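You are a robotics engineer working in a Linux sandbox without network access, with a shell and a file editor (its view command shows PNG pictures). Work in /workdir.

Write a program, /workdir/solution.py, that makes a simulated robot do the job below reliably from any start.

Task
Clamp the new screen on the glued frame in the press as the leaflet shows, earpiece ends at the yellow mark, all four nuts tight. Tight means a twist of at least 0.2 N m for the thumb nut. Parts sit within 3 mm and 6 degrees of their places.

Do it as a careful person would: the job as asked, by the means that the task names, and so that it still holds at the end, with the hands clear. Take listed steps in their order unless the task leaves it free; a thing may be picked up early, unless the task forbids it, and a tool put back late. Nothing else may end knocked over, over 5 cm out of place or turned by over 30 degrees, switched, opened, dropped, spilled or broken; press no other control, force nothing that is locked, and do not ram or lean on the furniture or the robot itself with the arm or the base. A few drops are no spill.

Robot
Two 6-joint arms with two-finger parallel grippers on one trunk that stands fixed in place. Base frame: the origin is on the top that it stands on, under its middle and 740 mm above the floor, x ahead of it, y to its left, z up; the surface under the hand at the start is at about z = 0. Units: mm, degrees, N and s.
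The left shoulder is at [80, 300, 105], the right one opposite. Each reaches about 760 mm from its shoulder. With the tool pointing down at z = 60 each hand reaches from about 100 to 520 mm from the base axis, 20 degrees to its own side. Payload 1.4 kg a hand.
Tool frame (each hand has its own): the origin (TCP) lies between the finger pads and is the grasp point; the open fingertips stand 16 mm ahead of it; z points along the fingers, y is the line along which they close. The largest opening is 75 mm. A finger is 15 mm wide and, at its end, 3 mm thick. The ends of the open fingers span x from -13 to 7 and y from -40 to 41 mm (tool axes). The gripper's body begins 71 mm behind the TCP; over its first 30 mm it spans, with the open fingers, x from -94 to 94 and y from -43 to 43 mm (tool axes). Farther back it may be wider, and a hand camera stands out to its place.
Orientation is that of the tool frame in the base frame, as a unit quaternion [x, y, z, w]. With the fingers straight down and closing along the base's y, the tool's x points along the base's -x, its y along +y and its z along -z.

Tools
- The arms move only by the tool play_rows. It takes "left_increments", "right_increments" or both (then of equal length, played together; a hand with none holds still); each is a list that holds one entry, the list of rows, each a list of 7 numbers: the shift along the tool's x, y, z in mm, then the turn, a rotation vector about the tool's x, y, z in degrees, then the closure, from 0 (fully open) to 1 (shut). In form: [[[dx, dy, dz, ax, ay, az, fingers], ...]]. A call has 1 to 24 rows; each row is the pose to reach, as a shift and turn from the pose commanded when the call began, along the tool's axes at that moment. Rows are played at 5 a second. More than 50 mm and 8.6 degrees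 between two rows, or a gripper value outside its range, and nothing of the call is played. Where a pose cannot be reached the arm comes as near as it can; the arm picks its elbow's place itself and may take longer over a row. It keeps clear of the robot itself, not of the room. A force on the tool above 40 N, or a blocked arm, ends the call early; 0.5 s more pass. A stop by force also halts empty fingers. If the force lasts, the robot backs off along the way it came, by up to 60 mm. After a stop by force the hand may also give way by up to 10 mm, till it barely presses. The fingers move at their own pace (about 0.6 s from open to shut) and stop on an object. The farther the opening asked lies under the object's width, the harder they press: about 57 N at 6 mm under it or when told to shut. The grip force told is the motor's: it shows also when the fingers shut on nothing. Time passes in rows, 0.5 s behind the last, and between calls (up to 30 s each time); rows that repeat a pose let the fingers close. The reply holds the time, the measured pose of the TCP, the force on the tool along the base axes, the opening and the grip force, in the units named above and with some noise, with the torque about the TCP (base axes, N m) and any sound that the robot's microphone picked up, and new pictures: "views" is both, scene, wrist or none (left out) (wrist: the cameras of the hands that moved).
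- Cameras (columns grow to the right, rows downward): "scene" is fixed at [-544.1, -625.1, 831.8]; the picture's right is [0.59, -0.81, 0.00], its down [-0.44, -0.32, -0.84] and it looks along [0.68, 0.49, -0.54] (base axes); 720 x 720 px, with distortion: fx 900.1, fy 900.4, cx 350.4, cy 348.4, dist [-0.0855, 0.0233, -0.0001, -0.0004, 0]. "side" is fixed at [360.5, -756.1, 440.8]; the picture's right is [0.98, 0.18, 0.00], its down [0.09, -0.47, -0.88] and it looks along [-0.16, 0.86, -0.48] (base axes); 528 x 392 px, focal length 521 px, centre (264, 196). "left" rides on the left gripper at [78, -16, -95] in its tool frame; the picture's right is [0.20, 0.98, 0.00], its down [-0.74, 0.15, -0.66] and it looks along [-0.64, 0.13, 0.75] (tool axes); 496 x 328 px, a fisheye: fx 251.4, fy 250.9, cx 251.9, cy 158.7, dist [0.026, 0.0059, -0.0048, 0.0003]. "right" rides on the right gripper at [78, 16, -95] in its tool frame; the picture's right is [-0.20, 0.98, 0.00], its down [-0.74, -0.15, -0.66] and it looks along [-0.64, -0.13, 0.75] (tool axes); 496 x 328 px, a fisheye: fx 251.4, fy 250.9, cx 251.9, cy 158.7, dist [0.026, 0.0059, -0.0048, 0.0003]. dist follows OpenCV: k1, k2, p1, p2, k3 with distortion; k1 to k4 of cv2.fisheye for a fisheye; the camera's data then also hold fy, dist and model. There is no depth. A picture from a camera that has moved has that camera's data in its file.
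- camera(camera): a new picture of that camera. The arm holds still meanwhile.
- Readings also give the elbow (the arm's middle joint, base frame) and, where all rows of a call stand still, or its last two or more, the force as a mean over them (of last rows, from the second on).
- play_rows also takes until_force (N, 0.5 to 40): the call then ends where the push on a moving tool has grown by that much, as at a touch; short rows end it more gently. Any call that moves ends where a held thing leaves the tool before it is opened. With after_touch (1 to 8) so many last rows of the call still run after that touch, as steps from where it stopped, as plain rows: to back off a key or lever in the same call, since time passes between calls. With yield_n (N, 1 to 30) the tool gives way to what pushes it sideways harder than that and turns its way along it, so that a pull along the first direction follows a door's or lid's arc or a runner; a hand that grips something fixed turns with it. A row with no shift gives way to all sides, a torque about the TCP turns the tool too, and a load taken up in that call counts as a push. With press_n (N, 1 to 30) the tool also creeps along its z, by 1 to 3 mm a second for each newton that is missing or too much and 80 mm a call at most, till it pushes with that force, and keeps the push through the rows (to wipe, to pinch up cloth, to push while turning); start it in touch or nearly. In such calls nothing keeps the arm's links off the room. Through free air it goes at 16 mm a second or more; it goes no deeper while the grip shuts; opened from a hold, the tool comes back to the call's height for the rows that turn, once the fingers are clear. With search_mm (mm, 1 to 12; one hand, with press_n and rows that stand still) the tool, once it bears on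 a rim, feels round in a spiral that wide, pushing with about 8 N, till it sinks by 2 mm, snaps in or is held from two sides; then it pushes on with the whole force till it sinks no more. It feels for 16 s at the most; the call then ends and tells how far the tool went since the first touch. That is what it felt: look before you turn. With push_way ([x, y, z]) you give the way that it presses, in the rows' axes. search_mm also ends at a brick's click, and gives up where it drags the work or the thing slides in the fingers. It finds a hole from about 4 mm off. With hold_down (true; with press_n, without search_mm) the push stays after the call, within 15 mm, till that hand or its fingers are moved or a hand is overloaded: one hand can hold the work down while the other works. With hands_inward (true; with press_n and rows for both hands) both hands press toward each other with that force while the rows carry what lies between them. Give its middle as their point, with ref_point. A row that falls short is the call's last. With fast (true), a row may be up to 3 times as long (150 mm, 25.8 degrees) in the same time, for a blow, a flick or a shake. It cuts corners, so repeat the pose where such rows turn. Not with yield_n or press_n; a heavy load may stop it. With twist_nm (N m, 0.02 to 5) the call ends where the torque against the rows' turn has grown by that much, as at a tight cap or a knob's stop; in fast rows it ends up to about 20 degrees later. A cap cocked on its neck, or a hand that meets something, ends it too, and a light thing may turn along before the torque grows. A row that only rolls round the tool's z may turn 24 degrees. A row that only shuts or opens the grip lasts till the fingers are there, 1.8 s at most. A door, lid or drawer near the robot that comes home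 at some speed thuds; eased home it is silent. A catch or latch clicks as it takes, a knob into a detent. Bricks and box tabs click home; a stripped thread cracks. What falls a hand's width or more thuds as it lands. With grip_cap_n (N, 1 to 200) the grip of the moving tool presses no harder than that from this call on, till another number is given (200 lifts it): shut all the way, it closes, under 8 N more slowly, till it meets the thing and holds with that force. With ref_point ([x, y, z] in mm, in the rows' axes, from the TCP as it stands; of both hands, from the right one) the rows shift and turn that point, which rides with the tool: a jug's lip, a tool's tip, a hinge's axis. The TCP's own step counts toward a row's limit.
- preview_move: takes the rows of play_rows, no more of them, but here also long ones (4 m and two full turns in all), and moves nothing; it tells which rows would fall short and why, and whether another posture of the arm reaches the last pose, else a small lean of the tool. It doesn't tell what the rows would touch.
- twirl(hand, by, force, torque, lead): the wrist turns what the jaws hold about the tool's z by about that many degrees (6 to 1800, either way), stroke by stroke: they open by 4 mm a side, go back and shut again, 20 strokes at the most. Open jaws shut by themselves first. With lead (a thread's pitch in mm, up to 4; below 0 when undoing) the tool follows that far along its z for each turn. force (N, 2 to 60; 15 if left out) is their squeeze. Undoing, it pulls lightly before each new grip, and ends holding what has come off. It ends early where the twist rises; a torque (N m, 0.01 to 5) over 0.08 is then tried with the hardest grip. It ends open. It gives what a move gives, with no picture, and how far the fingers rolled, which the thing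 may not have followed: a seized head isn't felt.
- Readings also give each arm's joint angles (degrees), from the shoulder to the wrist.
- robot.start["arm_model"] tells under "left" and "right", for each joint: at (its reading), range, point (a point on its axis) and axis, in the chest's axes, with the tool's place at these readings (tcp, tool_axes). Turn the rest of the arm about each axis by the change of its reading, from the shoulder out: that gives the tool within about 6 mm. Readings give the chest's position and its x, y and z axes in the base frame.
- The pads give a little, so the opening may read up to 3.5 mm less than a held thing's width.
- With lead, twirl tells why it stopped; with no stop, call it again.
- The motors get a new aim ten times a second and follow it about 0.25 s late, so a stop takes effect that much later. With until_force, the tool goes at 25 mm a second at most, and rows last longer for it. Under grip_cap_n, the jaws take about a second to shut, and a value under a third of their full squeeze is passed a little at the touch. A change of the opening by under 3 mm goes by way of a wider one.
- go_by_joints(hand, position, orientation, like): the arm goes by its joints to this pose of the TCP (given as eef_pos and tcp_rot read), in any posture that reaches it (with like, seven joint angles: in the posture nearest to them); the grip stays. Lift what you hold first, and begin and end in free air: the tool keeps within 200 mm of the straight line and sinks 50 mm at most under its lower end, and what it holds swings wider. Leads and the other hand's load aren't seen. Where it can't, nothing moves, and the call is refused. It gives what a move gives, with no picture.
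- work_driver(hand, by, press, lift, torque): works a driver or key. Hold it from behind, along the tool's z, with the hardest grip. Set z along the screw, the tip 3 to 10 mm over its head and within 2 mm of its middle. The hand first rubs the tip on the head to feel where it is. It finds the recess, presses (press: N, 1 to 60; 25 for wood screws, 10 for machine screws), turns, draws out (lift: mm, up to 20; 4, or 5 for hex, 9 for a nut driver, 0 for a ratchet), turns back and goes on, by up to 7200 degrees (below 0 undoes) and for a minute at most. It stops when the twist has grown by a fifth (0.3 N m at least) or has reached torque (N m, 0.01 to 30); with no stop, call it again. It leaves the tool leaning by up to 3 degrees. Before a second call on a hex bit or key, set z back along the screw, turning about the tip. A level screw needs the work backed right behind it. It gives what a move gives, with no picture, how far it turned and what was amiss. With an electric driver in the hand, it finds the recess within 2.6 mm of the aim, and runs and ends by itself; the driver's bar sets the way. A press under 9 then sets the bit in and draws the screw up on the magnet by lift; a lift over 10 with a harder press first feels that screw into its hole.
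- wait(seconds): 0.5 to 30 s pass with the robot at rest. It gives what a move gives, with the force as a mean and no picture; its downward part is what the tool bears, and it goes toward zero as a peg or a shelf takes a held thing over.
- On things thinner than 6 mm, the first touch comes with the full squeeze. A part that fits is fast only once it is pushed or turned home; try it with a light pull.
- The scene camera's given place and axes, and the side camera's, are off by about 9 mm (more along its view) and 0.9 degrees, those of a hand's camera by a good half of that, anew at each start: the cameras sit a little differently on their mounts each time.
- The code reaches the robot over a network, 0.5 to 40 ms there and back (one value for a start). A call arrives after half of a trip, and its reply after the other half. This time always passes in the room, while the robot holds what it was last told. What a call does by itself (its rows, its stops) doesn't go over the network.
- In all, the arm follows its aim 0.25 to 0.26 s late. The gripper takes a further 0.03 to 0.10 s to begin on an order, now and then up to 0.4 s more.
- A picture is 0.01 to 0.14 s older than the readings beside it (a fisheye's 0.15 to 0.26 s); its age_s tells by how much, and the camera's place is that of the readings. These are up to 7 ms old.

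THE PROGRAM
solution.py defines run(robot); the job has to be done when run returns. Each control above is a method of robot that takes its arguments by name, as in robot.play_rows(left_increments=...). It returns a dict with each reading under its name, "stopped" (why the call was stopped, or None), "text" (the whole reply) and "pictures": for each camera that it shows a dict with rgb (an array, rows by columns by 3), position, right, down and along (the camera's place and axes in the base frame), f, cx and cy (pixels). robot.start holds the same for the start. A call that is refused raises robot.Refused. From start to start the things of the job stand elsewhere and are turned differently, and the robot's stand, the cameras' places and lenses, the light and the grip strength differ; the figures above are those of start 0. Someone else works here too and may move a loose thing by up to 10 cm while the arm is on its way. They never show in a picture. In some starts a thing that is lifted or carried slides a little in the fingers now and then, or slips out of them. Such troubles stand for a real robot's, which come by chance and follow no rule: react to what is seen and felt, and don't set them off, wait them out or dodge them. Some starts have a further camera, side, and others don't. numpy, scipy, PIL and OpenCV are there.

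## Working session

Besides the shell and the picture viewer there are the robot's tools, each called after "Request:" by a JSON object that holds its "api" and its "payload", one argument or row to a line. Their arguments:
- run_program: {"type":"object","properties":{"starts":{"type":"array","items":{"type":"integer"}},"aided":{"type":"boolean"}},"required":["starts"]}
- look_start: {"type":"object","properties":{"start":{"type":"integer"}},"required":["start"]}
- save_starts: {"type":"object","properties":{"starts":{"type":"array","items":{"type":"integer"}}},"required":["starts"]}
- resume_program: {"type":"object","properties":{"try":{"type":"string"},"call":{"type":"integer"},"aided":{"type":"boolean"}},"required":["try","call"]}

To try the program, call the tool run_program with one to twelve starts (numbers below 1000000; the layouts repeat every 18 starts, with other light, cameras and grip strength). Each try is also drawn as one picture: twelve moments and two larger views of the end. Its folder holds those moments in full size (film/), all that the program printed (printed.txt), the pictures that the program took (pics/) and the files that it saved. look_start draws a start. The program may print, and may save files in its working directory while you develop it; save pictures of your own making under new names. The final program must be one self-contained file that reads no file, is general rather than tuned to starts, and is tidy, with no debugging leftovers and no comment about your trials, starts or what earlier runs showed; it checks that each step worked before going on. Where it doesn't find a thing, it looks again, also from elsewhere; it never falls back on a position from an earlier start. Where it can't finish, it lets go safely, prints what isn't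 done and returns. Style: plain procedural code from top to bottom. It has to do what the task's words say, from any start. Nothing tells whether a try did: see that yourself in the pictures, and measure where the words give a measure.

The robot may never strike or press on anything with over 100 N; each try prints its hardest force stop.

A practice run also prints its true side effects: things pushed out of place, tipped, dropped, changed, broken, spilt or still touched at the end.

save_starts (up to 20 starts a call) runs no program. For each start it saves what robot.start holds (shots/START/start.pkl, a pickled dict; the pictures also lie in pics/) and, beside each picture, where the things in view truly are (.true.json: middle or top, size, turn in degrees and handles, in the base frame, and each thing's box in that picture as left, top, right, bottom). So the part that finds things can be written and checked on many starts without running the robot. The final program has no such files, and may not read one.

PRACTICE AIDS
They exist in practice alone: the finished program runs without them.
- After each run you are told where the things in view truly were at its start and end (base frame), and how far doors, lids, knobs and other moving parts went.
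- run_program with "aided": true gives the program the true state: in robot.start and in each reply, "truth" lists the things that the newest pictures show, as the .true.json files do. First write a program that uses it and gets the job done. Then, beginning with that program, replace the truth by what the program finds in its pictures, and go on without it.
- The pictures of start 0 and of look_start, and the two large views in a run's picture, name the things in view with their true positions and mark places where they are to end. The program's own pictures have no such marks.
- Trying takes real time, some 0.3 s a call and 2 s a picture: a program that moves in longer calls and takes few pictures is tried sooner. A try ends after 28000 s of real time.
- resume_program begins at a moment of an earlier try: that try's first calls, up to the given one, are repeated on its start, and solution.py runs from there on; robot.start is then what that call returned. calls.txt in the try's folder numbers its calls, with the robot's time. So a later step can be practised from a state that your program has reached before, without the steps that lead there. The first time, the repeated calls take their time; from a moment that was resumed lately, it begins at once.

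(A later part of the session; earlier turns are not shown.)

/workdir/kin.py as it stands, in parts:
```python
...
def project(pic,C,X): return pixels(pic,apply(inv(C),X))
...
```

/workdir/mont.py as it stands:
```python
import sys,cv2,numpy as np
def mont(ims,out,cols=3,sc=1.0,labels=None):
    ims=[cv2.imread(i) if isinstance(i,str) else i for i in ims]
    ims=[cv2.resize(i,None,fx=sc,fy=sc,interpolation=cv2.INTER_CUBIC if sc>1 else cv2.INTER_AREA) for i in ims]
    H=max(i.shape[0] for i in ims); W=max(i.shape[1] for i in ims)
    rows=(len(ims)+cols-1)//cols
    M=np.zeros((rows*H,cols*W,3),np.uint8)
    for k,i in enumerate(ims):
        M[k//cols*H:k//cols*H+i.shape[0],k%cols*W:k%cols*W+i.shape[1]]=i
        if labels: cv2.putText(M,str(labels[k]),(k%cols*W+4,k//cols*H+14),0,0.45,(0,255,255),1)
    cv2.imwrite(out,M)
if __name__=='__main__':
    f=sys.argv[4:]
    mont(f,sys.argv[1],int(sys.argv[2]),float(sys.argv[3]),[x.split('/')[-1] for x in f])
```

View /workdir/start0/pics/000_scene.png

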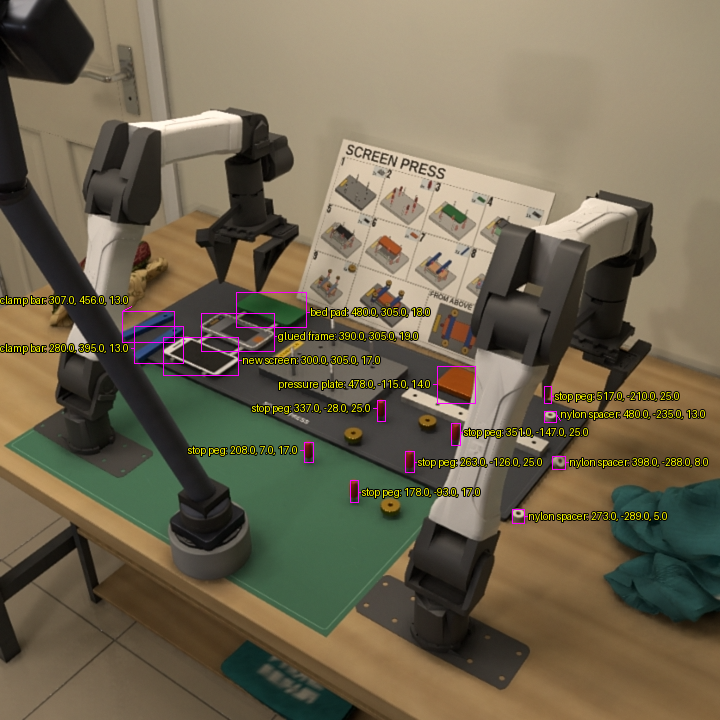

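View /workdir/start0/pics/000_side.png

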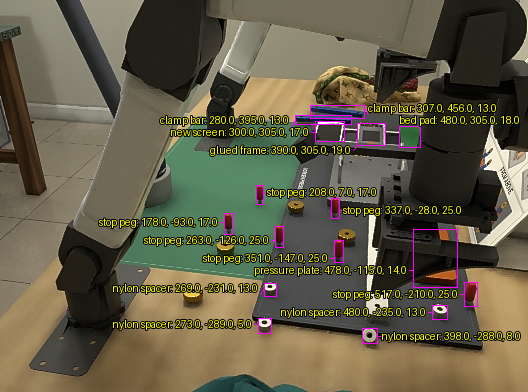

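```bash
cd /workdir && cat t7.py && echo ------- && cat t8.py && echo ------- && cat t10.py && ls runs runs/* | head -80
```

```text
from vis import *
from mont import mont
from scipy.optimize import least_squares
np.set_printoptions(precision=2,suppress=True,linewidth=160)
V=pickle.load(open('v/fing.pkl','rb'))
B0=np.array([[-42,1.5,-42],[-8,0,15.5],[7,0,16],[7,2,16],[8,7,-13],[8,22,-50],[8,23,-58]],float)
NS=[16,4,1,7,12,2]
def pts(B,DF,w,h):
    X=[];D=[]
    for sg in(-1,1):
        P=(B+sg*SIDE[h]*DF+[0,w/2,0])*[1,sg,1]
        for k,n in enumerate(NS):
            if k<2 and w<20: continue
            f=(np.arange(n)+0.5)/n
            if k==0: f=0.1+0.9*f
            X.append(P[k]+(P[k+1]-P[k])*f[:,None]); d=P[k+1]-P[k]; D.append(np.tile(d/np.linalg.norm(d)*sg,(n,1)))
    return np.vstack(X),np.vstack(D)
def mount(x,v): return nominal_mount(v['h'])@twist(x[21+6*v['c']:27+6*v['c']])
def model(x,v):
    X,D=pts(x[:21].reshape(7,3),x[69:90].reshape(7,3),v['w']+x[90+int(round(v['w']/25))],v['h']); Mi=inv(mount(x,v)); return apply(Mi,X),D@Mi[:3,:3].T
x=np.r_[B0.ravel(),np.zeros(48+21+4)]; x0=x.copy()
sig=np.r_[np.array([[10,3,10],[5,1,5],[.2,1,.2],[.5,2,.5],[5,5,5],[10,10,10],[10,10,3]]).ravel(),np.tile([4,4,5,.006,.006,.006],8),np.array([[2,2,2],[1,.3,1],[.1,.02,.1],[.1,.1,.1],[1,1,1],[2,2,2],[2,2,2]]).ravel(),[2,2,2,0.01]]
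for it,reach in enumerate((20,14,10,6,4,3,2,2,2,2,2,2)):
    obs=[]
    for v in V:
        uv,n=normals(v['p'],*model(x,v)); o,st=edge_offsets(v['g'],uv,n,reach,1); obs.append((uv+o[:,None]*n,n,st>8))
    def rr(x): return np.concatenate([((pixels(v['p'],model(x,v)[0])-t)*n).sum(1)[ok] for v,(t,n,ok) in zip(V,obs)])
    sg=sig*np.where((np.arange(len(x))<21)|(np.arange(len(x))>=69),0.02 if it<3 else 1,1)
    r0=rr(x); J=np.array([(rr(x+np.eye(len(x))[i]*sig[i]*1e-3)-r0)/1e-3 for i in range(len(x))]).T/sig; d=np.zeros(len(x))
    for _ in range(10):
        r=r0+J@d; w=1/(1+(r/max(reach/6,0.3))**2)/0.5**2
        d=np.linalg.solve(J.T@(J*w[:,None])+np.diag(1/sg**2),-J.T@(w*r0)-(x-x0)/sg**2)
    x=x+d; r=rr(x)
print(reach,len(r),np.median(np.abs(r)),np.percentile(np.abs(r),90))
print(x[:21].reshape(7,3).round(2).tolist()); print(x[69:90].reshape(7,3).round(2).tolist(),x[90:]); m=x[21:69].reshape(8,6).copy(); m[:,3:]*=57.3; print(m)
pickle.dump({(s,h):mount(x,dict(h=h,c=2*k+j)) for k,s in enumerate((7,0,3,16)) for j,h in enumerate(SIDE)},open('v/mounts.pkl','wb'))
for v in V[:8]:
    uv,n=normals(v['p'],*model(x,v)); o,st=edge_offsets(v['g'],uv,n,3,1); print(v['h'],v['w'],' '.join(f'{a*10:.0f}' for a in o[::2]))
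-------
from vis import *
from mont import mont
np.set_printoptions(precision=2,suppress=True,linewidth=160)
MO=pickle.load(open('v/mounts.pkl','rb')); V=[]
for s in(7,0,3,16):
    L=pickle.load(open(f'runs/004_start{s}/log.pkl','rb'))
    pad=[t for t in L[0]['r']['truth'] if t['name']=='bed pad'][0]['centre']; O=np.array([pad[0]-90,pad[1]-200,0.])
    prev=None
    for e in L:
        if e['tag']=='press':
            (h,p),=e['r']['pictures'].items(); T=pose(e['r'],h); I=p['rgb'].astype(np.float32); g=I.mean(2)
            V.append(dict(s=s,h=h,p=p,T=T,O=O,C=frame(np.eye(3),-O)@T@MO[s,h],free=free_mask(p,h,MO[s,h],75),cmd=e['cmd'][h],prev=prev['cmd'][h],
              ch=[np.log(g+12)*60,np.minimum(I[...,0],I[...,1])-I[...,2],-np.log(g+12)*60]))
        prev=e
# geometry: px,py,z, a,b, label cy,a,b, hole x,y,yend,r
g0=np.array([0,0,22,70,100,87,27,7,35.5,53,69,3.2,0,0.])
def unit(n,a,b,m):
    f=(np.arange(n)+.5)/n*2-1; f=f*m; o=np.ones(n)
    return f,o
def rect(cx,cy,a,b,z,na,nb,m):
    fa=((np.arange(na)+.5)/na*2-1)*(a-m); fb=((np.arange(nb)+.5)/nb*2-1)*(b-m)
    X=np.r_[np.c_[fa,0*fa-b],np.c_[0*fb+a,fb],np.c_[-fa,0*fa+b],np.c_[0*fb-a,-fb]]+[cx,cy]
    D=np.repeat([[1,0,0],[0,1,0],[-1,0,0],[0,-1,0]],[na,nb,na,nb],0); return np.c_[X,np.full(len(X),z)],D
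def geom(g):
    px,py,z,a,b,ly,la,lb,hx,hy,he,hr,b1,b2=g
    parts=[(rect(px,py,a,b,z,16,22,6),0),(rect(px,py+ly,la,lb,z,12,4,2),1),(rect(-90,200,29+b1,62+b1,19,6,14,9),0),(rect(0,200,29+b2,62+b2,22,6,14,9),0)]
    parts+=[(ring([px+x,py+y,z],hr,8),2) for x,y in[(hx,hy),(-hx,hy),(hx,-hy),(-hx,-hy),(0,he),(0,-he)]]
    return np.vstack([p[0][0] for p in parts]),np.vstack([p[0][1] for p in parts]),np.concatenate([np.full(len(p[0][0]),p[1]) for p in parts])
def observe(v,C,g,reach):
    X,D,K=geom(g); Ci=inv(C); uv,n=normals(v['p'],apply(Ci,X),D@Ci[:3,:3].T); o=np.zeros(len(X)); st=o.copy()
    for k in range(3): o[K==k],st[K==k]=edge_offsets(v['ch'][k],uv[K==k],n[K==k],reach,1)
    t=uv+o[:,None]*n; return t,n,(st>np.array([6,15,6])[K])&inside(v['free'],uv)&inside(v['free'],t),o
def resid(v,C,X,ob): return ((project(v['p'],C,X)-ob[0])*ob[1]).sum(1)[ob[2]]
E6=np.diag([1e-3]*3+[1e-5]*3)
def fitcam(v,C,g,reaches):
    X=geom(g)[0]
    for reach in reaches:
        ob=observe(v,C,g,reach); r0=resid(v,C,X,ob); J=np.array([(resid(v,C@twist(e),X,ob)-r0)/e.sum() for e in E6]).T; d=np.zeros(6)
        for _ in range(6):
            w=1/(1+((r0+J@d)/max(reach/5,.4))**2); d=np.linalg.solve(J.T@(J*w[:,None])+np.diag([.02]*3+[500]*3),-J.T@(w*r0))
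        C=C@twist(d)
    ob=observe(v,C,g,2); return C,(ob[2]&(np.abs(ob[3])<0.8)).sum()
def coarse(v,g):
    X,D,K=geom(g); Ci=inv(v['C']); uv,n=normals(v['p'],apply(Ci,X),D@Ci[:3,:3].T)
    G=[cv2.GaussianBlur(c,(0,0),1.5) for c in v['ch']]; G=[np.dstack([cv2.Sobel(c,-1,1,0),cv2.Sobel(c,-1,0,1)])/8*v['free'][...,None] for c in G]
    best=[]
    Xc=apply(Ci,X)
    for a in np.arange(-8,8.1,.7):
      for b in np.arange(-8,8.1,.7):
        for c in(-4,-2,0,2,4):
            R=Rot.from_rotvec([a,b,c],degrees=True).as_matrix(); u=np.round(pixels(v['p'],Xc@R)).astype(int); u=np.clip(u,0,[495,327])
            best.append((sum(np.clip(-(G[k][u[K==k,1],u[K==k,0]]*n[K==k]).sum(1),-5,5).sum() for k in range(3)),R))
    return v['C']@frame(max(best,key=lambda b:b[0])[1],[0,0,0])
if __name__=='__main__':
    g=g0.copy()
    for v in V: v['E'],v['n']=fitcam(v,coarse(v,g),g,(8,6,4,3,3))
    print([v['n'] for v in V])
    for it in range(7):
        H=np.eye(len(g))*1e-3; bb=np.zeros(len(g)); X=geom(g)[0]; Xs=[geom(g+e*1e-3)[0] for e in np.eye(len(g))]
        for v in V:
            v['E'],v['n']=fitcam(v,v['E'],g,(4,3) if it<3 else (2,))
            if v['n']<40: continue
            ob=observe(v,v['E'],g,4 if it<3 else 2); r0=resid(v,v['E'],X,ob); w=1/(1+(r0/(1 if it<3 else .4))**2)
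            A=np.array([(resid(v,v['E']@twist(e),X,ob)-r0)/e.sum() for e in E6]).T; B=np.array([(resid(v,v['E'],x,ob)-r0)/1e-3 for x in Xs]).T
            B=B-A@np.linalg.solve(A.T@(A*w[:,None]),A.T@(B*w[:,None])); H+=B.T@(B*w[:,None]); bb+=B.T@(w*r0)
        g=g-np.linalg.solve(H,bb); print(g)
    print([int(v['n']) for v in V])
    pickle.dump((g,[{k:x for k,x in v.items() if k not in('ch',)} for v in V]),open('v/press.pkl','wb'))
    ims=[]
    for v in V[3::16]:
        im=cv2.cvtColor(v['p']['rgb'],cv2.COLOR_RGB2BGR).copy(); im[~v['free'],0]=120; im=cv2.resize(im,None,fx=2,fy=2)
        for u in project(v['p'],v['E'],geom(g)[0]): cv2.circle(im,(int(u[0]*2+1),int(u[1]*2+1)),1,(0,0,255),-1)
        ims.append(im)
    mont(ims[:4],'v/a.png',2,1)
-------
from vis import *
from scipy.optimize import least_squares
np.set_printoptions(precision=2,suppress=True,linewidth=200)
g,V=pickle.load(open('v/press.pkl','rb')); MO=pickle.load(open('v/mounts.pkl','rb'))
def grav(q):
    a=q[1]+q[2]-FORE_BEND; b=q[1]+q[2]+q[3]; T=fk('left',np.r_[0,q[1:]]); c=apply(T,[-35,0,-120])-[60,300,0]
    r2=20+UPPER*np.sin(q[1]); r3=r2+FORE*np.sin(a)
    return np.array([0,(c[0]-20+0.8*(r2-20)+.5*(r3-20))/600,(c[0]-r2+0.5*(r3-r2))/400,(c[0]-r3)/100,c[1]/100,0])
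def model(x,v):
    q=v['q']; d=x[:6]+x[6:12]*grav(q)+x[12:18]*v['dir']+x[30:36]*(q-v['qm'])
    return twist(x[18:24]*[1,1,1,1/57.3,1/57.3,1/57.3])@fk(v['h'],q+np.radians(d))@twist(x[24:30]*[1,1,1,1/57.3,1/57.3,1/57.3])
for name,use in [('off',[1,0,0,0,0,0]),('off+mount',[1,0,0,0,1,0]),('off+grav',[1,1,0,0,0,0]),('off+back',[1,0,1,0,0,0]),('off+base',[1,0,0,1,0,0]),('off+scale',[1,0,0,0,0,1]),('off+grav+back',[1,1,1,0,0,0]),('off+grav+back+mount',[1,1,1,0,1,0]),('all',[1,1,1,1,1,1])]:
  R=[];X=[]
  for key in MO:
    W=[v for v in V if (v['s'],v['h'])==key]
    for v in W:
        v['Tt']=frame(np.eye(3),v['O'])@v['E']@inv(MO[key]); v['q']=ik(v['h'],v['T'])[0]; v['dir']=np.sign(ik(v['h'],v['cmd'])[0]-v['q'])
    for v in W: v['qm']=np.mean([w['q'] for w in W],0)
    sig=np.repeat(use,6)*np.r_[[3]*6,[1]*6,[.3]*6,2,2,2,.5,.5,.5,2,2,2,1,1,1,[1]*6]+1e-5
    def rr(x):
        o=[]
        for v in W:
            T=model(x,v); o.append(np.r_[(T-v['Tt'])[:3,3],Rot.from_matrix(T[:3,:3]@v['Tt'][:3,:3].T).as_rotvec(degrees=True)])
        return np.array(o)
    x=least_squares(lambda z:np.r_[(rr(z*sig)/[.3,.3,.3,.1,.1,.1]).ravel(),z],np.zeros(36)).x*sig; R.append(rr(x)); X.append(x)
  print(name,np.sqrt((np.vstack(R)**2).mean(0)))
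  if name in('off+grav+back+mount',): print(np.array(X)[:,np.repeat(use,6)>0])
runs:
002_start3
003_start0
004_start0
004_start16
004_start3
004_start7
005_start12
005_start8
006_start1
006_start2

runs/002_start3:
pics

runs/003_start0:
calls.txt
film
film.png
log.pkl
pics
printed.txt
solution.py

runs/004_start0:
calls.txt
film
film.png
log.pkl
pics
printed.txt
solution.py

runs/004_start16:
calls.txt
film
film.png
log.pkl
pics
printed.txt
solution.py

runs/004_start3:
calls.txt
film
film.png
log.pkl
pics
printed.txt
solution.py

runs/004_start7:
calls.txt
film
film.png
log.pkl
pics
printed.txt
solution.py

runs/005_start12:
calls.txt
film
film.png
log.pkl
pics
printed.txt
solution.py

runs/005_start8:
calls.txt
film
film.png
log.pkl
pics
printed.txt
solution.py

runs/006_start1:
calls.txt
```

```bash
cd /workdir && tail -60 solution.py && ls shots/0 shots/0/pics && cat shots/0/pics/000_scene.true.json | head -c 1500; cat mont.py
```

```text
def path(h,T,g,hold=2):
    A=CMD[h]; q0=ik(h,A)[0]; q1,m=ik(h,T); assert m>0,(h,T,m)
    for n in range(1,100):
        P=[fk(h,q0+(q1-q0)*i/n) for i in range(n+1)]
        if all(np.linalg.norm(x[:3])<45 and np.linalg.norm(x[3:6])<8.3 for x in (row(a,b,g) for a,b in zip(P,P[1:]))): break
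    return P[1:]+[T]*hold
def play(robot,paths,g,tag='mv',**kw):
    n=max(len(p) for p in paths.values()); paths={h:p+[p[-1]]*(n-len(p)) for h,p in paths.items()}
    for i in range(0,n,24):
        k=dict(kw)
        if i+24<n: k.pop('views',None)
        r=robot.play_rows(**{h+'_increments':[[row(CMD[h],T,g) for T in p[i:i+24]]] for h,p in paths.items()},**k)
        for h,p in paths.items(): CMD[h]=p[i:i+24][-1]
        if r['stopped'] or 'reach' in r['text']: print(r['text'])
    return log(tag,r,cmd=dict(CMD))
def aim(p,yaw,tilt,d,roll=0):
    T=mk([0,0,0],yaw,tilt)@frame(rx(np.radians(roll)),[0,0,0]); R=T[:3,:3]
    return frame(R,np.array(p)-R@(np.array([78,0,-95])+d*np.array([-0.5,0,0.866])))
LAG=np.radians([.25,.7,.65,.45,.42,.42])
def run(robot):
    r=log('start',robot.start); rng=np.random.default_rng(1)
    for h in SIDE: gbj(robot,h,mk([330,320*SIDE[h],150],0,10))
    pat=np.array([1,1,-1,1,1,1])
    for k in range(7):
      T={h:mk([rng.uniform(280,430),rng.uniform(130,300)*SIDE[h],100],rng.uniform(-70,40)*SIDE[h],rng.uniform(15,25)) for h in SIDE}
      U={h:frame(np.eye(3),[rng.uniform(-5,5),rng.uniform(-5,5),30])@T[h] for h in SIDE}
      if min(ik(h,U[h])[1] for h in SIDE)<3: continue
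      qt={h:ik(h,T[h])[0] for h in SIDE}
      for S in range(5):
        r=play(robot,{h:path(h,U[h],0,0) for h in SIDE},0); qc={}; mid={h:qt[h].copy() for h in SIDE}
        for it in range(4):
            P={}
            for h in SIDE:
                q=ik(h,pose(r,h))[0]; e=qt[h]-q
                if S in(0,1):
                    if it==0:
                        s=np.clip(e/np.radians(.15),-1,1); qc[h]=qt[h]+s*LAG*0.8
                        Q=[q+e*f+s*LAG*0.8 for f in(.3,.6,.8,.92,.97,1)]
                    else:
                        old=qc[h].copy(); lag=old-q
                        if S==0:
                            for j in range(6):
                                if abs(e[j])>np.radians([.04,.07,.1,.1,.12,.2][j]): qc[h][j]=q[j]+0.8*e[j]+np.sign(e[j])*max(np.sign(e[j])*lag[j],0.6*LAG[j])
                        else:
                            from scipy.optimize import lsq_linear
                            J=jacobian(h,q); d=(T[h]-pose(r,h))[:3,3]; s=np.sign(lag); go=np.abs(lag)>0.45*LAG
                            A=np.vstack([J[:3]*[[1],[1],[.5]],np.diag([150,150,150,100,80,20])])
                            lo=np.where(go&(s<0),-1,-1e-9); hi=np.where(go&(s>0),1,1e-9)
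                            dq=lsq_linear(A,np.r_[d*[1,1,.5],np.zeros(6)],(lo,hi)).x
                            qc[h]=qc[h]+dq
                        Q=[old+(qc[h]-old)*f for f in(.4,.75,1)]
                else:
                    amp={2:[1.6,-1.4,1.2,-1,.8,-.6,.3,0],3:[1.4,1.4,-1.15,-1.15,.9,.9,-.65,-.65,.4,0],4:[2.4,-2,1.6,-1.2,.8,-.4,0]}[S]
                    Q=[]
                    if it==0: Q=[q+e*f for f in(.35,.7)]
                    else: mid[h]+=0.7*e
                    Q+=[mid[h]+a*pat*LAG for a in amp]
                P[h]=[fk(h,x) for x in Q]
            r=play(robot,P,0,'fine'); LOG[-1].update(T=T,it=it,S=S)
    dump()
shots/0:
pics
start.pkl

shots/0/pics:
000_left.json
000_left.png
000_left.true.json
000_right.json
000_right.png
000_right.true.json
000_scene.json
000_scene.png
000_scene.true.json
000_side.json
000_side.png
000_side.true.json
{"time_s": 0.0, "things": [{"name": "bed pad", "centre": [480.0, 305.0, 18.0], "size": [124.0, 58.0, 6.0], "yaw": -90.0, "tilt": 0, "foot_top_z": [15.0, 21.0], "box": [236, 292, 306, 327]}, {"name": "glued frame", "centre": [390.0, 305.0, 19.0], "size": [124.0, 58.0, 7.0], "yaw": -90.0, "tilt": 0, "foot_top_z": [15.0, 22.0], "box": [201, 313, 274, 351]}, {"name": "new screen", "centre": [300.0, 305.0, 17.0], "size": [124.0, 58.0, 4.0], "yaw": -90.0, "tilt": 0, "foot_top_z": [15.0, 19.0], "box": [163, 337, 238, 375]}, {"name": "pressure plate", "centre": [478.0, -115.0, 14.0], "size": [124.0, 58.0, 12.0], "yaw": -90.0, "tilt": 0, "foot_top_z": [8.0, 20.0], "box": [437, 366, 475, 403]}, {"name": "stop peg", "centre": [337.0, -28.0, 25.0], "size": [12.0, 12.0, 34.0], "yaw": -160.0, "tilt": 0, "foot_top_z": [8.0, 42.0], "box": [377, 400, 385, 421]}, {"name": "stop peg", "centre": [351.0, -147.0, 25.0], "size": [12.0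, 12.0, 34.0], "yaw": -113.0, "tilt": 0, "foot_top_z": [8.0, 42.0], "box": [451, 423, 460, 445]}, {"name": "stop peg", "centre": [208.0, 7.0, 17.0], "size": [12.0, 12.0, 34.0], "yaw": 147.0, "tilt": 0, "foot_top_z": [0.0, 34.0], "box": [304, 442, 313, 462]}, {"name": "stop peg", "centre": [517.0, -210.0, 25.0], "size": [12.0, 12.0, 34.0], "yaw": 161.0, "tilt": 0, "foot_top_z": [8.0, 42.0], "box": [544, 386, 551, 403]}, {"name": "stop peg", "centre": [178.0, -93.0, 17.0], "size": [12.0, 12.0, 34.0], "yaw": 60.0, "tilt": 0, "foot_top_z": [0.0, 34.0], "box": [350, 480, 35import sys,cv2,numpy as np
def mont(ims,out,cols=3,sc=1.0,labels=None):
    ims=[cv2.imread(i) if isinstance(i,str) else i for i in ims]
    ims=[cv2.resize(i,None,fx=sc,fy=sc,interpolation=cv2.INTER_CUBIC if sc>1 else cv2.INTER_AREA) for i in ims]
    H=max(i.shape[0] for i in ims); W=max(i.shape[1] for i in ims)
    rows=(len(ims)+cols-1)//cols
    M=np.zeros((rows*H,cols*W,3),np.uint8)
    for k,i in enumerate(ims):
        M[k//cols*H:k//cols*H+i.shape[0],k%cols*W:k%cols*W+i.shape[1]]=i
        if labels: cv2.putText(M,str(labels[k]),(k%cols*W+4,k//cols*H+14),0,0.45,(0,255,255),1)
    cv2.imwrite(out,M)
if __name__=='__main__':
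    f=sys.argv[4:]
    mont(f,sys.argv[1],int(sys.argv[2]),float(sys.argv[3]),[x.split('/')[-1] for x in f])
```

```bash
cd /workdir && sed -n '/^def run/,$p' runs/004_start0/solution.py; ls runs/004_start0/pics | head -100 | tr '\n' ' '; sed -n '/^def run/,$p' runs/003_start0/solution.py; ls runs/003_start0/pics | tr '\n' ' '; cat runs/004_start0/calls.txt | head -20
```

```text
def run(robot):
    r=log('start',robot.start); rng=np.random.default_rng(1)
    pad=[t for t in r['truth'] if t['name']=='bed pad'][0]['centre']
    P=np.array([pad[0]-90,pad[1]-200,22.]); print(P)
    home={h:mk([330,320*SIDE[h],150],0,10) for h in SIDE}
    for h in SIDE: gbj(robot,h,home[h])
    play(robot,{h:path(h,mk([380,400*SIDE[h],260],25*SIDE[h],60),0) for h in SIDE},0,'fing',views='wrist')
    for g in (0.33,0.66,1.0):
        play(robot,{h:[CMD[h]]*5 for h in SIDE},g,'fing',views='wrist')
    play(robot,{h:path(h,home[h],0) for h in SIDE},0)
    for h in SIDE:
        c=[]
        while len(c)<12:
            T=aim(P+rng.uniform(-20,20,3)*[1,1,0],rng.uniform(-130,130),rng.uniform(-25,30),rng.uniform(190,260),rng.uniform(-15,15))
            if ik(h,T)[1]>4 and T[2,3]>125 and T[0,3]<P[0]+70: c.append(T)
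        c.sort(key=lambda T:ik(h,T)[0][5])
        for T in c: play(robot,{h:path(h,T,0)},0,'press',views='wrist')
        T=mk([300,200*SIDE[h],130],-30*SIDE[h],0); play(robot,{h:path(h,T,0)},0)
        for ax in range(3):
            for d in (1,2,4,8,7,6,4,0):
                U=T.copy(); U[ax,3]+=d; r=play(robot,{h:[U]},0,'hyst'); print(h,ax,d,np.round(pose(r,h)[:3,3]-T[:3,3],1),r[h+'_ft_force'])
        play(robot,{h:path(h,home[h],0)},0)
    dump()
000_left.json 000_left.png 000_right.json 000_right.png 000_scene.json 000_scene.png 000_side.json 000_side.png 003_left.json 003_left.png 003_right.json 003_right.png 004_left.json 004_left.png 004_right.json 004_right.png 006_left.json 006_left.png 006_right.json 006_right.png 007_left.json 007_left.png 007_right.json 007_right.png 010_left.json 010_left.png 011_left.json 011_left.png 013_left.json 013_left.png 014_left.json 014_left.png 015_left.json 015_left.png 017_left.json 017_left.png 018_left.json 018_left.png 019_left.json 019_left.png 021_left.json 021_left.png 022_left.json 022_left.png 023_left.json 023_left.png 024_left.json 024_left.png 056_right.json 056_right.png 058_right.json 058_right.png 059_right.json 059_right.png 060_right.json 060_right.png 062_right.json 062_right.png 063_right.json 063_right.png 064_right.json 064_right.png 066_right.json 066_right.png 067_right.json 067_right.png 068_right.json 068_right.png 069_right.json 069_right.png 070_right.json 070_right.png def run(robot):
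    r=log('start',robot.start)
    print(r.keys()); print(r.get('truth'))
    h='left'
    t0=time.time()
    T=mk([390,230,150],0)
    r=robot.go_by_joints(hand=h,position=list(T[:3,3]),orientation=list(Rot.from_matrix(T[:3,:3]).as_quat()))
    print(r['text'],time.time()-t0); log('gbj',r,cmd=T)
    cmd=T
    for p,yaw,tilt in [([390,90,150],-30,0),([390,90,100],-30,0),([390,90,100],-90,0),([390,90,100],0,0),([390,90,100],30,0),([420,100,110],-30,25),([350,120,110],-30,-20),([450,90,180],-10,45),([390,305,80],0,0),([300,305,80],0,0)]:
        T=mk(p,yaw,tilt); t0=time.time()
        r=robot.play_rows(left_increments=[rows(cmd,T,0)],views='wrist'); cmd=T
        log('mv',r,cmd=T)
        print(p,yaw,tilt,time.time()-t0); print(r['text'])
    print(r['truth'])
    for g in (0.3,0.6,1.0):
        r=robot.play_rows(left_increments=[[[0,0,0,0,0,0,g]]*5],views='wrist'); log('grip',r,cmd=T); print(r['text'])
    print(robot.preview_move(left_increments=[[[-300,0,0,0,0,0,1]]]))
    dump()
000_left.json 000_left.png 000_right.json 000_right.png 000_scene.json 000_scene.png 000_side.json 000_side.png 002_left.json 002_left.png 003_left.json 003_left.png 004_left.json 004_left.png 006_left.json 006_left.png 007_left.json 007_left.png 009_left.json 009_left.png 010_left.json 010_left.png 011_left.json 011_left.png 013_left.json 013_left.png 014_left.json 014_left.png 015_left.json 015_left.png 017_left.json 017_left.png 018_left.json 018_left.png 1 1.0 s go_by_joints
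2 2.1 s go_by_joints
3 4.4 s play_rows
4 6.2 s play_rows
5 7.9 s play_rows
6 9.7 s play_rows
7 12.1 s play_rows
8 15.4 s play_rows
9 17.6 s play_rows
10 20.1 s play_rows
11 21.5 s play_rows
12 22.8 s play_rows
13 24.4 s play_rows
14 26.2 s play_rows
15 28.1 s play_rows
16 29.7 s play_rows
17 31.2 s play_rows
18 32.6 s play_rows
19 34.5 s play_rows
20 38.1 s play_rows
```

```bash
cd /workdir && python3 mont.py v/a.png 3 1.3 runs/003_start0/pics/00{2,3,4,6,7,9}_left.png runs/003_start0/pics/01{0,3,4}_left.png; grep -h "" runs/003_start0/printed.txt | sed -n '3,12p' | cut -c1-900
```

```text
t: 0.9
left_eef_pos: [389.2, 230.9, 148.4]
left_tcp_rot: [0.003, 1.0, -0.003, -0.002]
left_ft_force: [-1.8, 0.4, -0.2]
left_ft_torque: [-0.01, 0.01, 0.0]
left_gripper_width: 75.0
left_grasp_force: 0.0
left_joint angles: [10.3, 25.0, 0.0, 68.6, 86.5, 89.6, 10.0]
left_elbow: [190.2, 276.9, 344.2]
right_eef_pos: [396.5, -295.6, 124.3]
```

View /workdir/v/a.png

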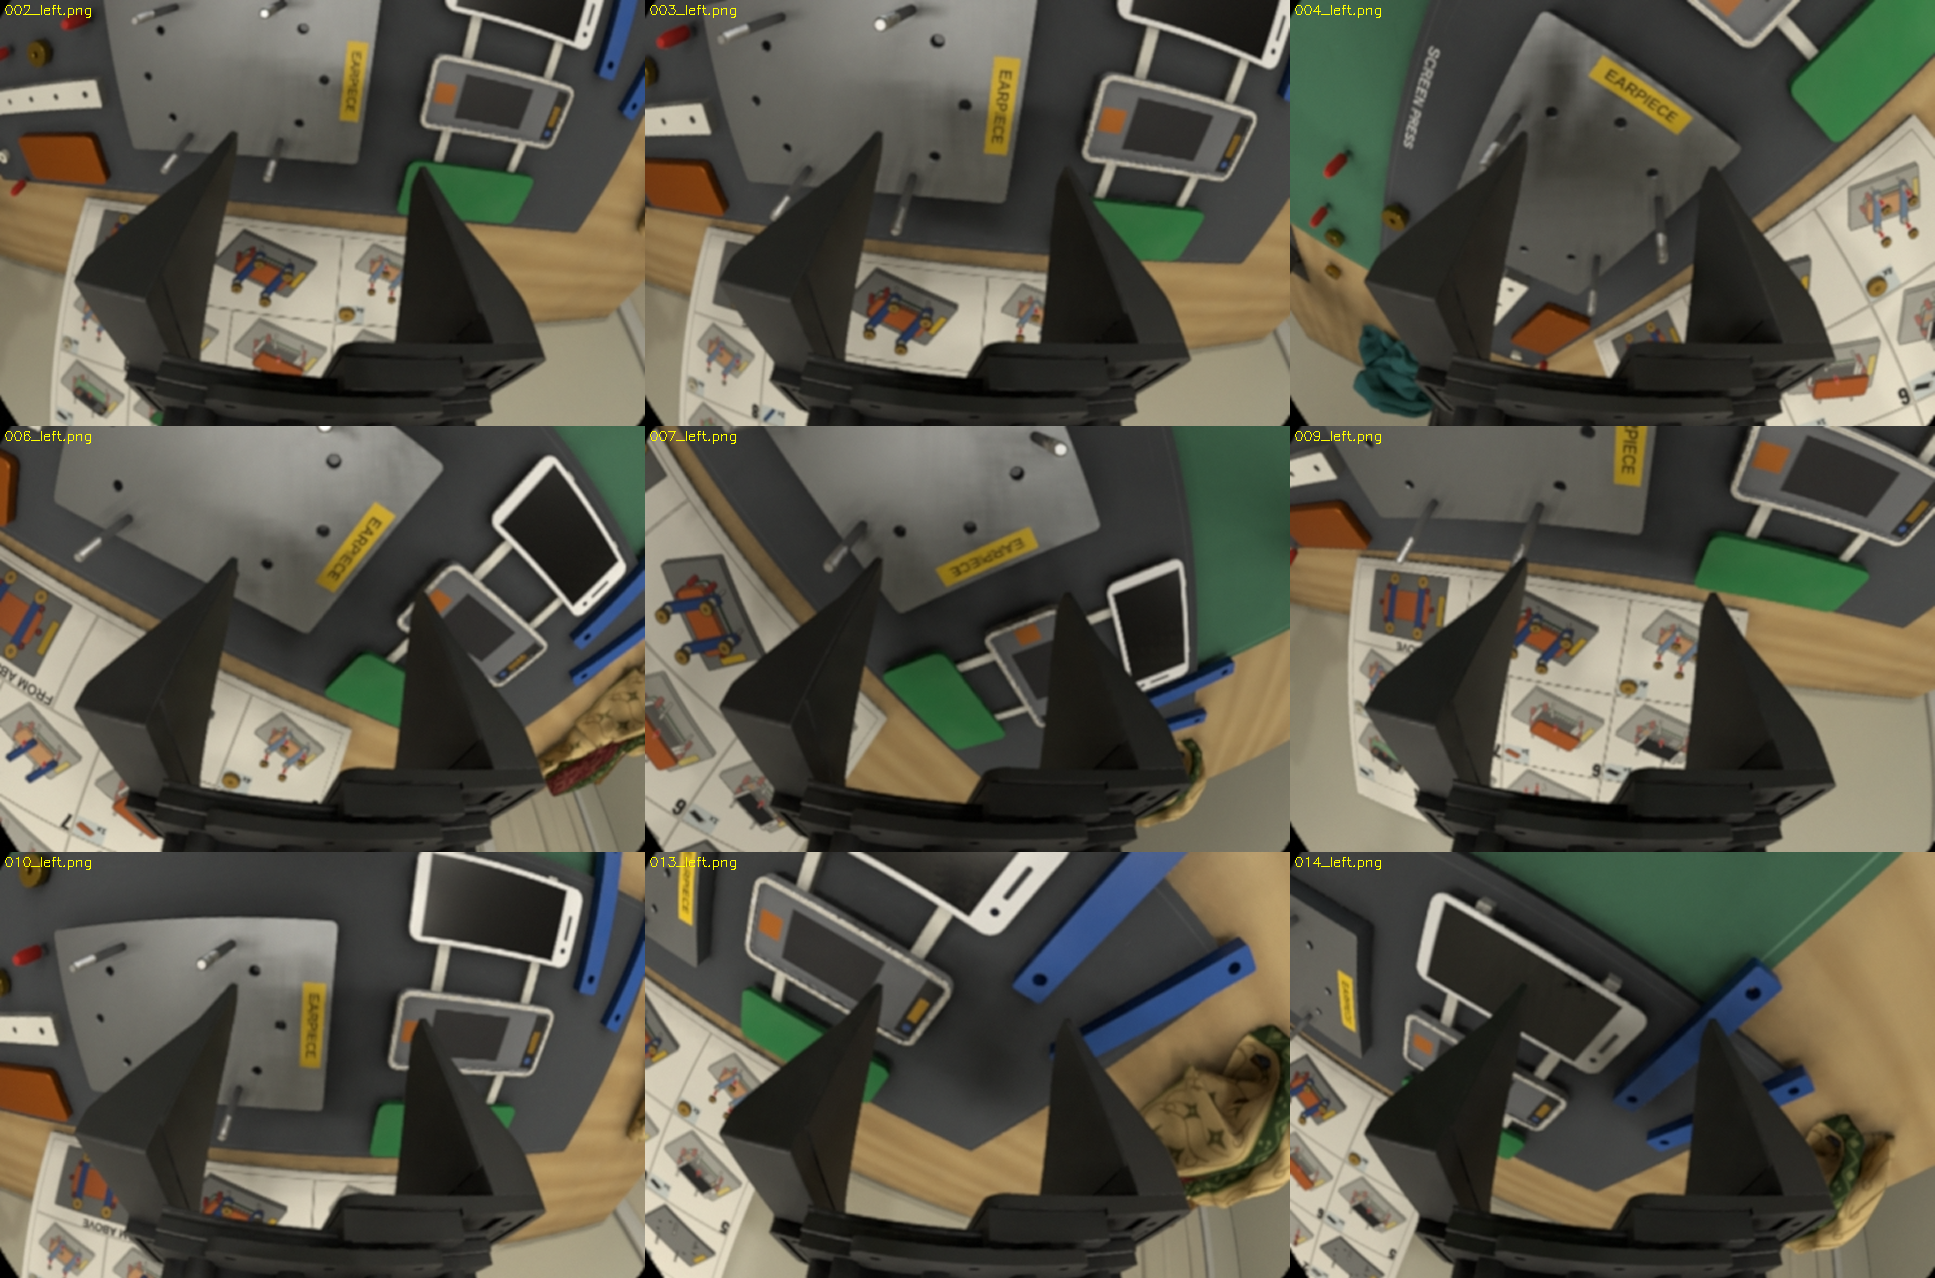

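```bash
cd /workdir && cat > t14.py <<'E'
from vis import *
from mont import mont
np.set_printoptions(precision=2,suppress=True,linewidth=160)
g,V=pickle.load(open('v/press.pkl','rb')); print(g)
def ortho(W,z,x0,x1,y0,y1,sc):
    xs=np.arange(x1,x0,-1/sc); ys=np.arange(y1,y0,-1/sc); X,Y=np.meshgrid(xs,ys,indexing='ij'); P=np.dstack([X+g[0],Y+g[1],0*X+z+g[2]-24]); S=[]
    for v in W:
        uv=project(v['p'],v['E'],P).astype(np.float32); im=cv2.remap(v['p']['rgb'].astype(np.float32),uv,None,cv2.INTER_LINEAR)
        ok=cv2.remap(v['free'].astype(np.uint8),uv,None,cv2.INTER_NEAREST)>0; im[~ok]=np.nan; S.append(im)
    im=np.nan_to_num(np.nanmedian(S,0)).astype(np.uint8)[...,::-1].copy()
    for x in range(x0//50*50,x1,50): cv2.line(im,(0,int((x1-x)*sc)),(8,int((x1-x)*sc)),(0,255,255)); cv2.putText(im,str(x),(10,int((x1-x)*sc)+4),0,.35,(0,255,255))
    for y in range(y0//50*50,y1,50): cv2.line(im,(int((y1-y)*sc),0),(int((y1-y)*sc),8),(0,255,255)); cv2.putText(im,str(y),(int((y1-y)*sc)-10,18),0,.35,(0,255,255))
    return im
import warnings; warnings.simplefilter('ignore')
ims=[ortho([v for v in V if v['s']==s and v['n']>40],8,-220,280,-450,450,1) for s in(0,3,7,16)]
mont(ims,'v/a.png',2,1)
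E
python3 t14.py
```

```text
[-0.27 -4.88 24.61 68.08 99.97 88.81 29.85  6.94 35.49 51.85 68.36  2.83  0.68  0.75]
```

View /workdir/v/a.png

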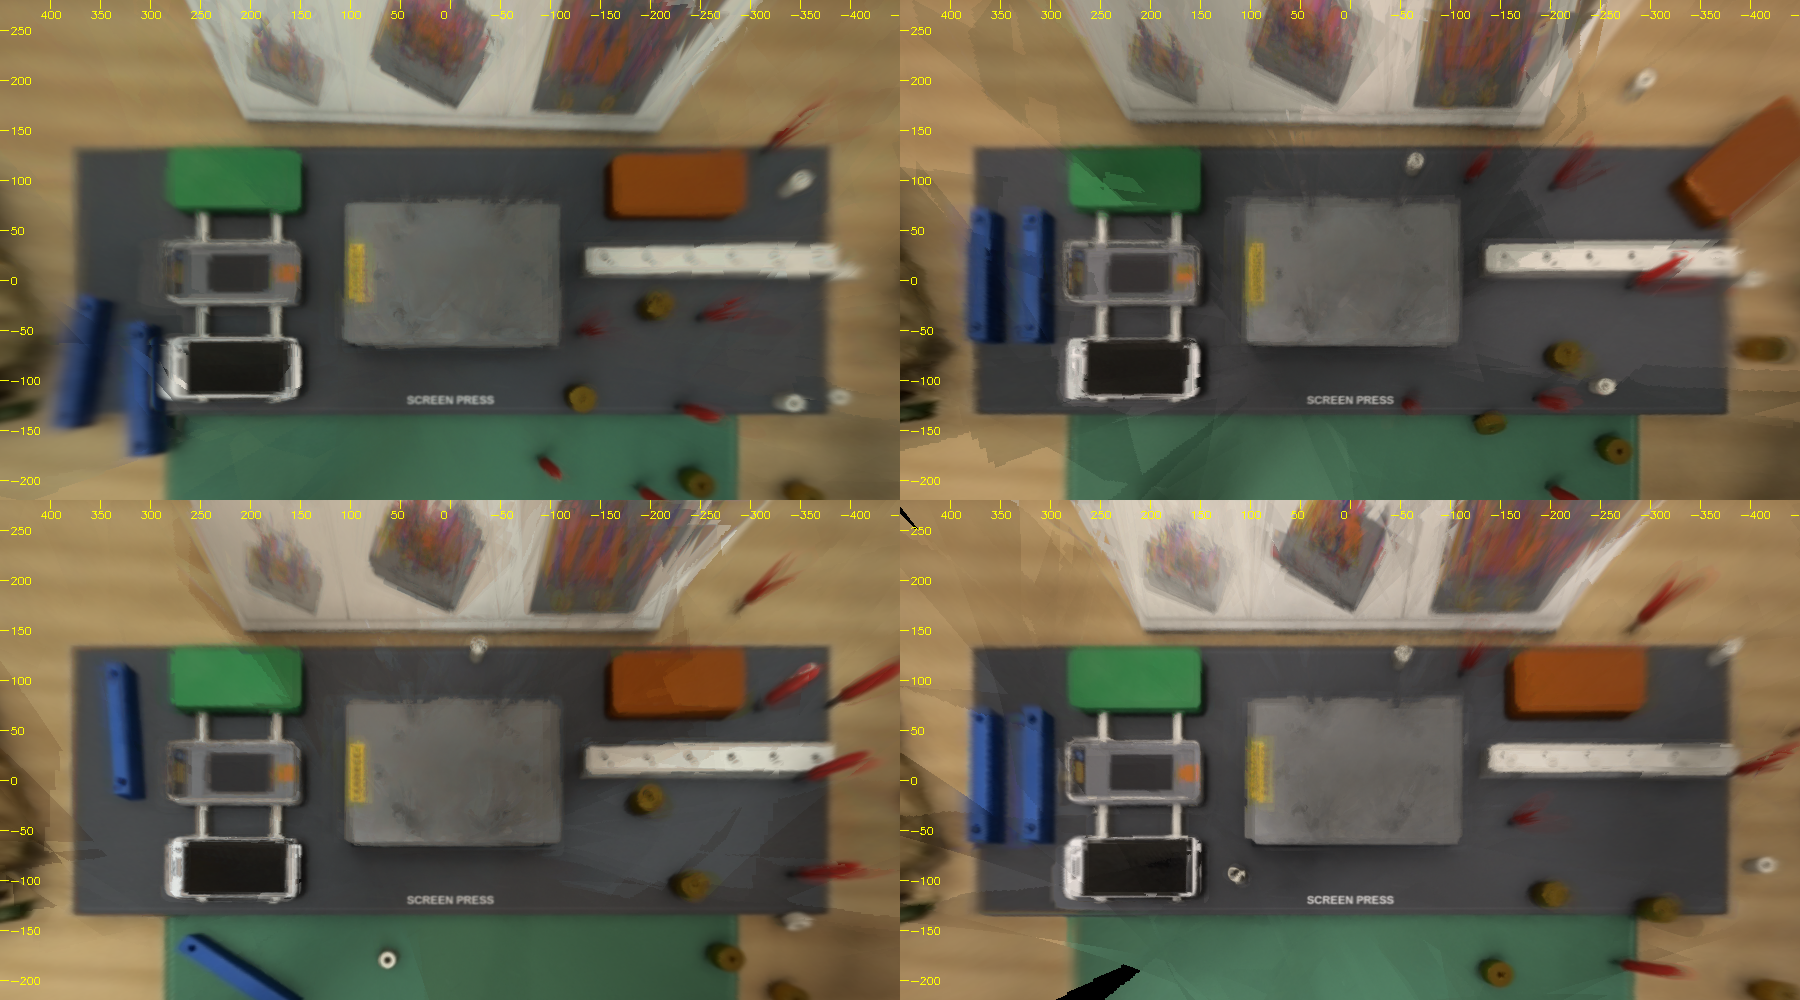

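```bash
cd /workdir && cat > t15.py <<'E'
from vis import *
from mont import mont
import warnings; warnings.simplefilter('ignore')
np.set_printoptions(precision=2,suppress=True,linewidth=160)
g,V=pickle.load(open('v/press.pkl','rb')); O=np.array([g[0],g[1],g[2]-24]); V=[v for v in V if v['n']>60]
def stack(W,P):
    S=[]
    for v in W:
        uv=project(v['p'],v['E'],P+O).astype(np.float32); im=cv2.remap(v['p']['rgb'].astype(np.float32),uv,None,cv2.INTER_LINEAR)
        ok=cv2.remap(v['free'].astype(np.uint8),uv,None,cv2.INTER_NEAREST)>0; im[~ok]=np.nan; S.append(im)
    return np.array(S)
# leaflet plane
for s in(0,3,7,16):
    W=[v for v in V if v['s']==s]; res=[]
    a,b=np.meshgrid(np.arange(20,120,3.),np.arange(-180,180,3.),indexing='ij')
    for x0 in range(146,166,3):
      for lean in range(10,40,3):
        P=np.dstack([x0+a*np.sin(np.radians(lean)),b,a*np.cos(np.radians(lean))]); S=stack(W,P).mean(3); res.append((np.nanmean(np.nanstd(S,0)),x0,lean))
    print(s,min(res))
# studs: billboard views
ims=[]
for sx,sy in((1,1),(1,-1),(-1,1),(-1,-1)):
    c=np.array([53*sx,38.5*sy,0])
    for az in range(-180,180,45):
        S=[]
        for v in V:
            d=v['E'][:3,3]-O-c; a=np.degrees(np.arctan2(d[1],d[0]))
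            if abs((a-az+180)%360-180)<22 and np.hypot(*d[:2])>0.6*(d[2]-70):
                t=np.array([-d[1],d[0],0]); t/=np.linalg.norm(t); z,u=np.meshgrid(np.arange(100,14,-.25),np.arange(-10,10,.25),indexing='ij')
                S.append(stack([v],c+u[...,None]*t+z[...,None]*[0,0,1])[0])
        im=np.nan_to_num(np.nanmedian(S,0)).astype(np.uint8)[...,::-1].copy() if S else np.zeros((344,80,3),np.uint8)
        for z in range(20,100,10): cv2.line(im,(0,(100-z)*4),(6,(100-z)*4),(0,255,255))
        im[::6,40]=(0,0,255)
        cv2.putText(im,f'{sx},{sy} {az}',(0,10),0,.3,(0,255,255))
        if S: ims.append(im)
mont(ims,'v/a.png',20,1)
E
python3 t15.py
```

```text
0 (np.float32(10.68805), 152, 31)
3 (np.float32(22.81136), 158, 28)
7 (np.float32(16.14699), 149, 31)
16 (np.float32(14.1540575), 149, 31)
```

View /workdir/v/a.png

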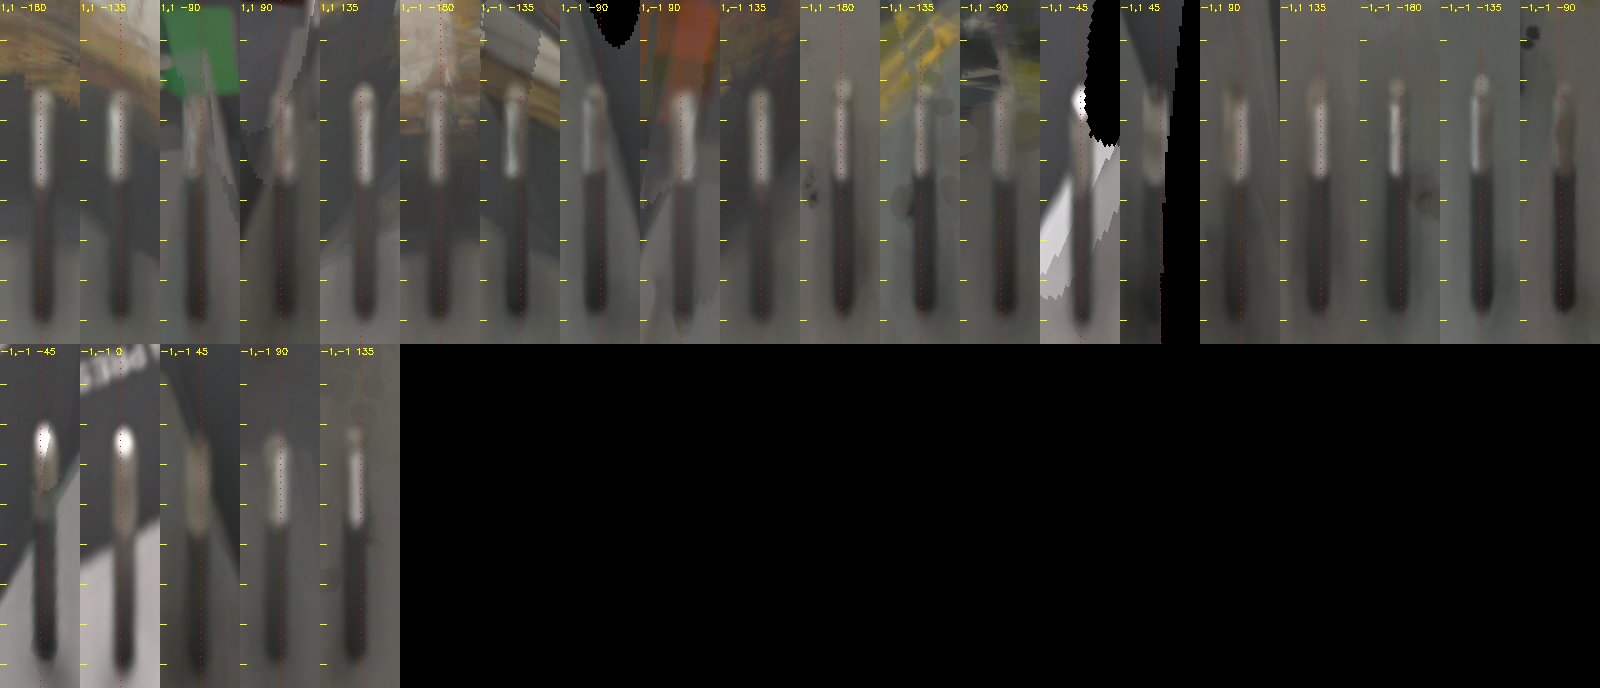

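```bash
cd /workdir && cat > t16.py <<'E'
exec(open('t15.py').read().split('# leaflet plane')[0])
for sx,sy in((1,1),(1,-1),(-1,1),(-1,-1)):
    c=np.array([52*sx,37.5*sy,0]); A=[];B=[];Wd=[]; TOP=[]
    for v in V:
        d=v['E'][:3,3]-O-c; t=np.array([-d[1],d[0],0]); t/=np.linalg.norm(t)
        if np.hypot(*d[:2])<0.3*(d[2]-40): continue
        z,u=np.meshgrid(np.arange(28,40,1.),np.arange(-6,6.01,.1),indexing='ij'); p=stack([v],c+u[...,None]*t+z[...,None]*[0,0,1])[0].mean((0,2))
        if np.isnan(p).any() or min(p[0],p[-1])-p.min()<15 or abs(p[0]-p[-1])>8: continue
        dd=np.convolve(np.gradient(p),np.ones(7)/7,'same'); l=np.maximum(-dd,0)**2; r=np.maximum(dd,0)**2; l=(l*u[0]).sum()/l.sum(); r=(r*u[0]).sum()/r.sum()
        A.append(t[:2]); B.append((l+r)/2); Wd.append(r-l)
    x=np.linalg.lstsq(A,B,rcond=None)[0]; print(c[:2]+x,len(B),np.std(np.array(A)@x-B),np.median(Wd))
def ortho(W,z,x0,x1,y0,y1,sc):
    X,Y=np.meshgrid(np.arange(x1,x0,-1/sc),np.arange(y1,y0,-1/sc),indexing='ij'); return stack(W,np.dstack([X,Y,0*X+z]))
W=[v for v in V if v['s']==16]
for name,box in(('rack',(-10,50,-390,-110)),('rails',(25,65,140,270))):
    print(name,[(z,round(float(np.nanmean(np.nanstd(ortho(W,z,*box,1).mean(3),0))),1)) for z in range(8,26,2)])
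ims=[]
for z,box in((16,(-20,60,-390,-110)),(15,(-140,140,130,290)),(8,(100,160,-400,-340)),(8,(-160,-100,-400,-340)),(8,(100,160,340,400))):
    sc=3; x0,x1,y0,y1=box; im=np.nan_to_num(np.nanmedian(ortho(W if z>8 else V,z,*box,sc),0)).astype(np.uint8)[...,::-1].copy()
    for x in range(x0//20*20,x1,20): cv2.line(im,(0,int((x1-x)*sc)),(8,int((x1-x)*sc)),(0,255,255)); cv2.putText(im,str(x),(10,int((x1-x)*sc)+4),0,.35,(0,255,255))
    for y in range(y0//20*20,y1,20): cv2.line(im,(int((y1-y)*sc),0),(int((y1-y)*sc),8),(0,255,255)); cv2.putText(im,str(y),(int((y1-y)*sc)-10,18),0,.35,(0,255,255))
    ims.append(im)
M=np.zeros((840,1330,3),np.uint8); M[:840,:480]=ims[1]; M[:240,490:]=ims[0]
for k in range(3): M[260:440,490+190*k:670+190*k]=ims[2+k]
cv2.imwrite('v/a.png',M)
E
python3 t16.py
```

```text
[52.   37.82] 66 0.14072897997966805 5.88160918487431
[ 52.06 -37.97] 48 0.2278427388989788 5.818372873529441
[-51.87  37.84] 33 0.14426513330576882 5.735663203813093
[-51.69 -37.76] 46 0.30705177140985684 5.806586379110463
rack [(8, 28.1), (10, 25.0), (12, 21.9), (14, 18.9), (16, 16.2), (18, 13.9), (20, 13.0), (22, 14.9), (24, 17.7)]
rails [(8, 27.5), (10, 24.5), (12, 21.1), (14, 18.2), (16, 16.9), (18, 16.6), (20, 16.6), (22, 18.0), (24, 20.6)]
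```

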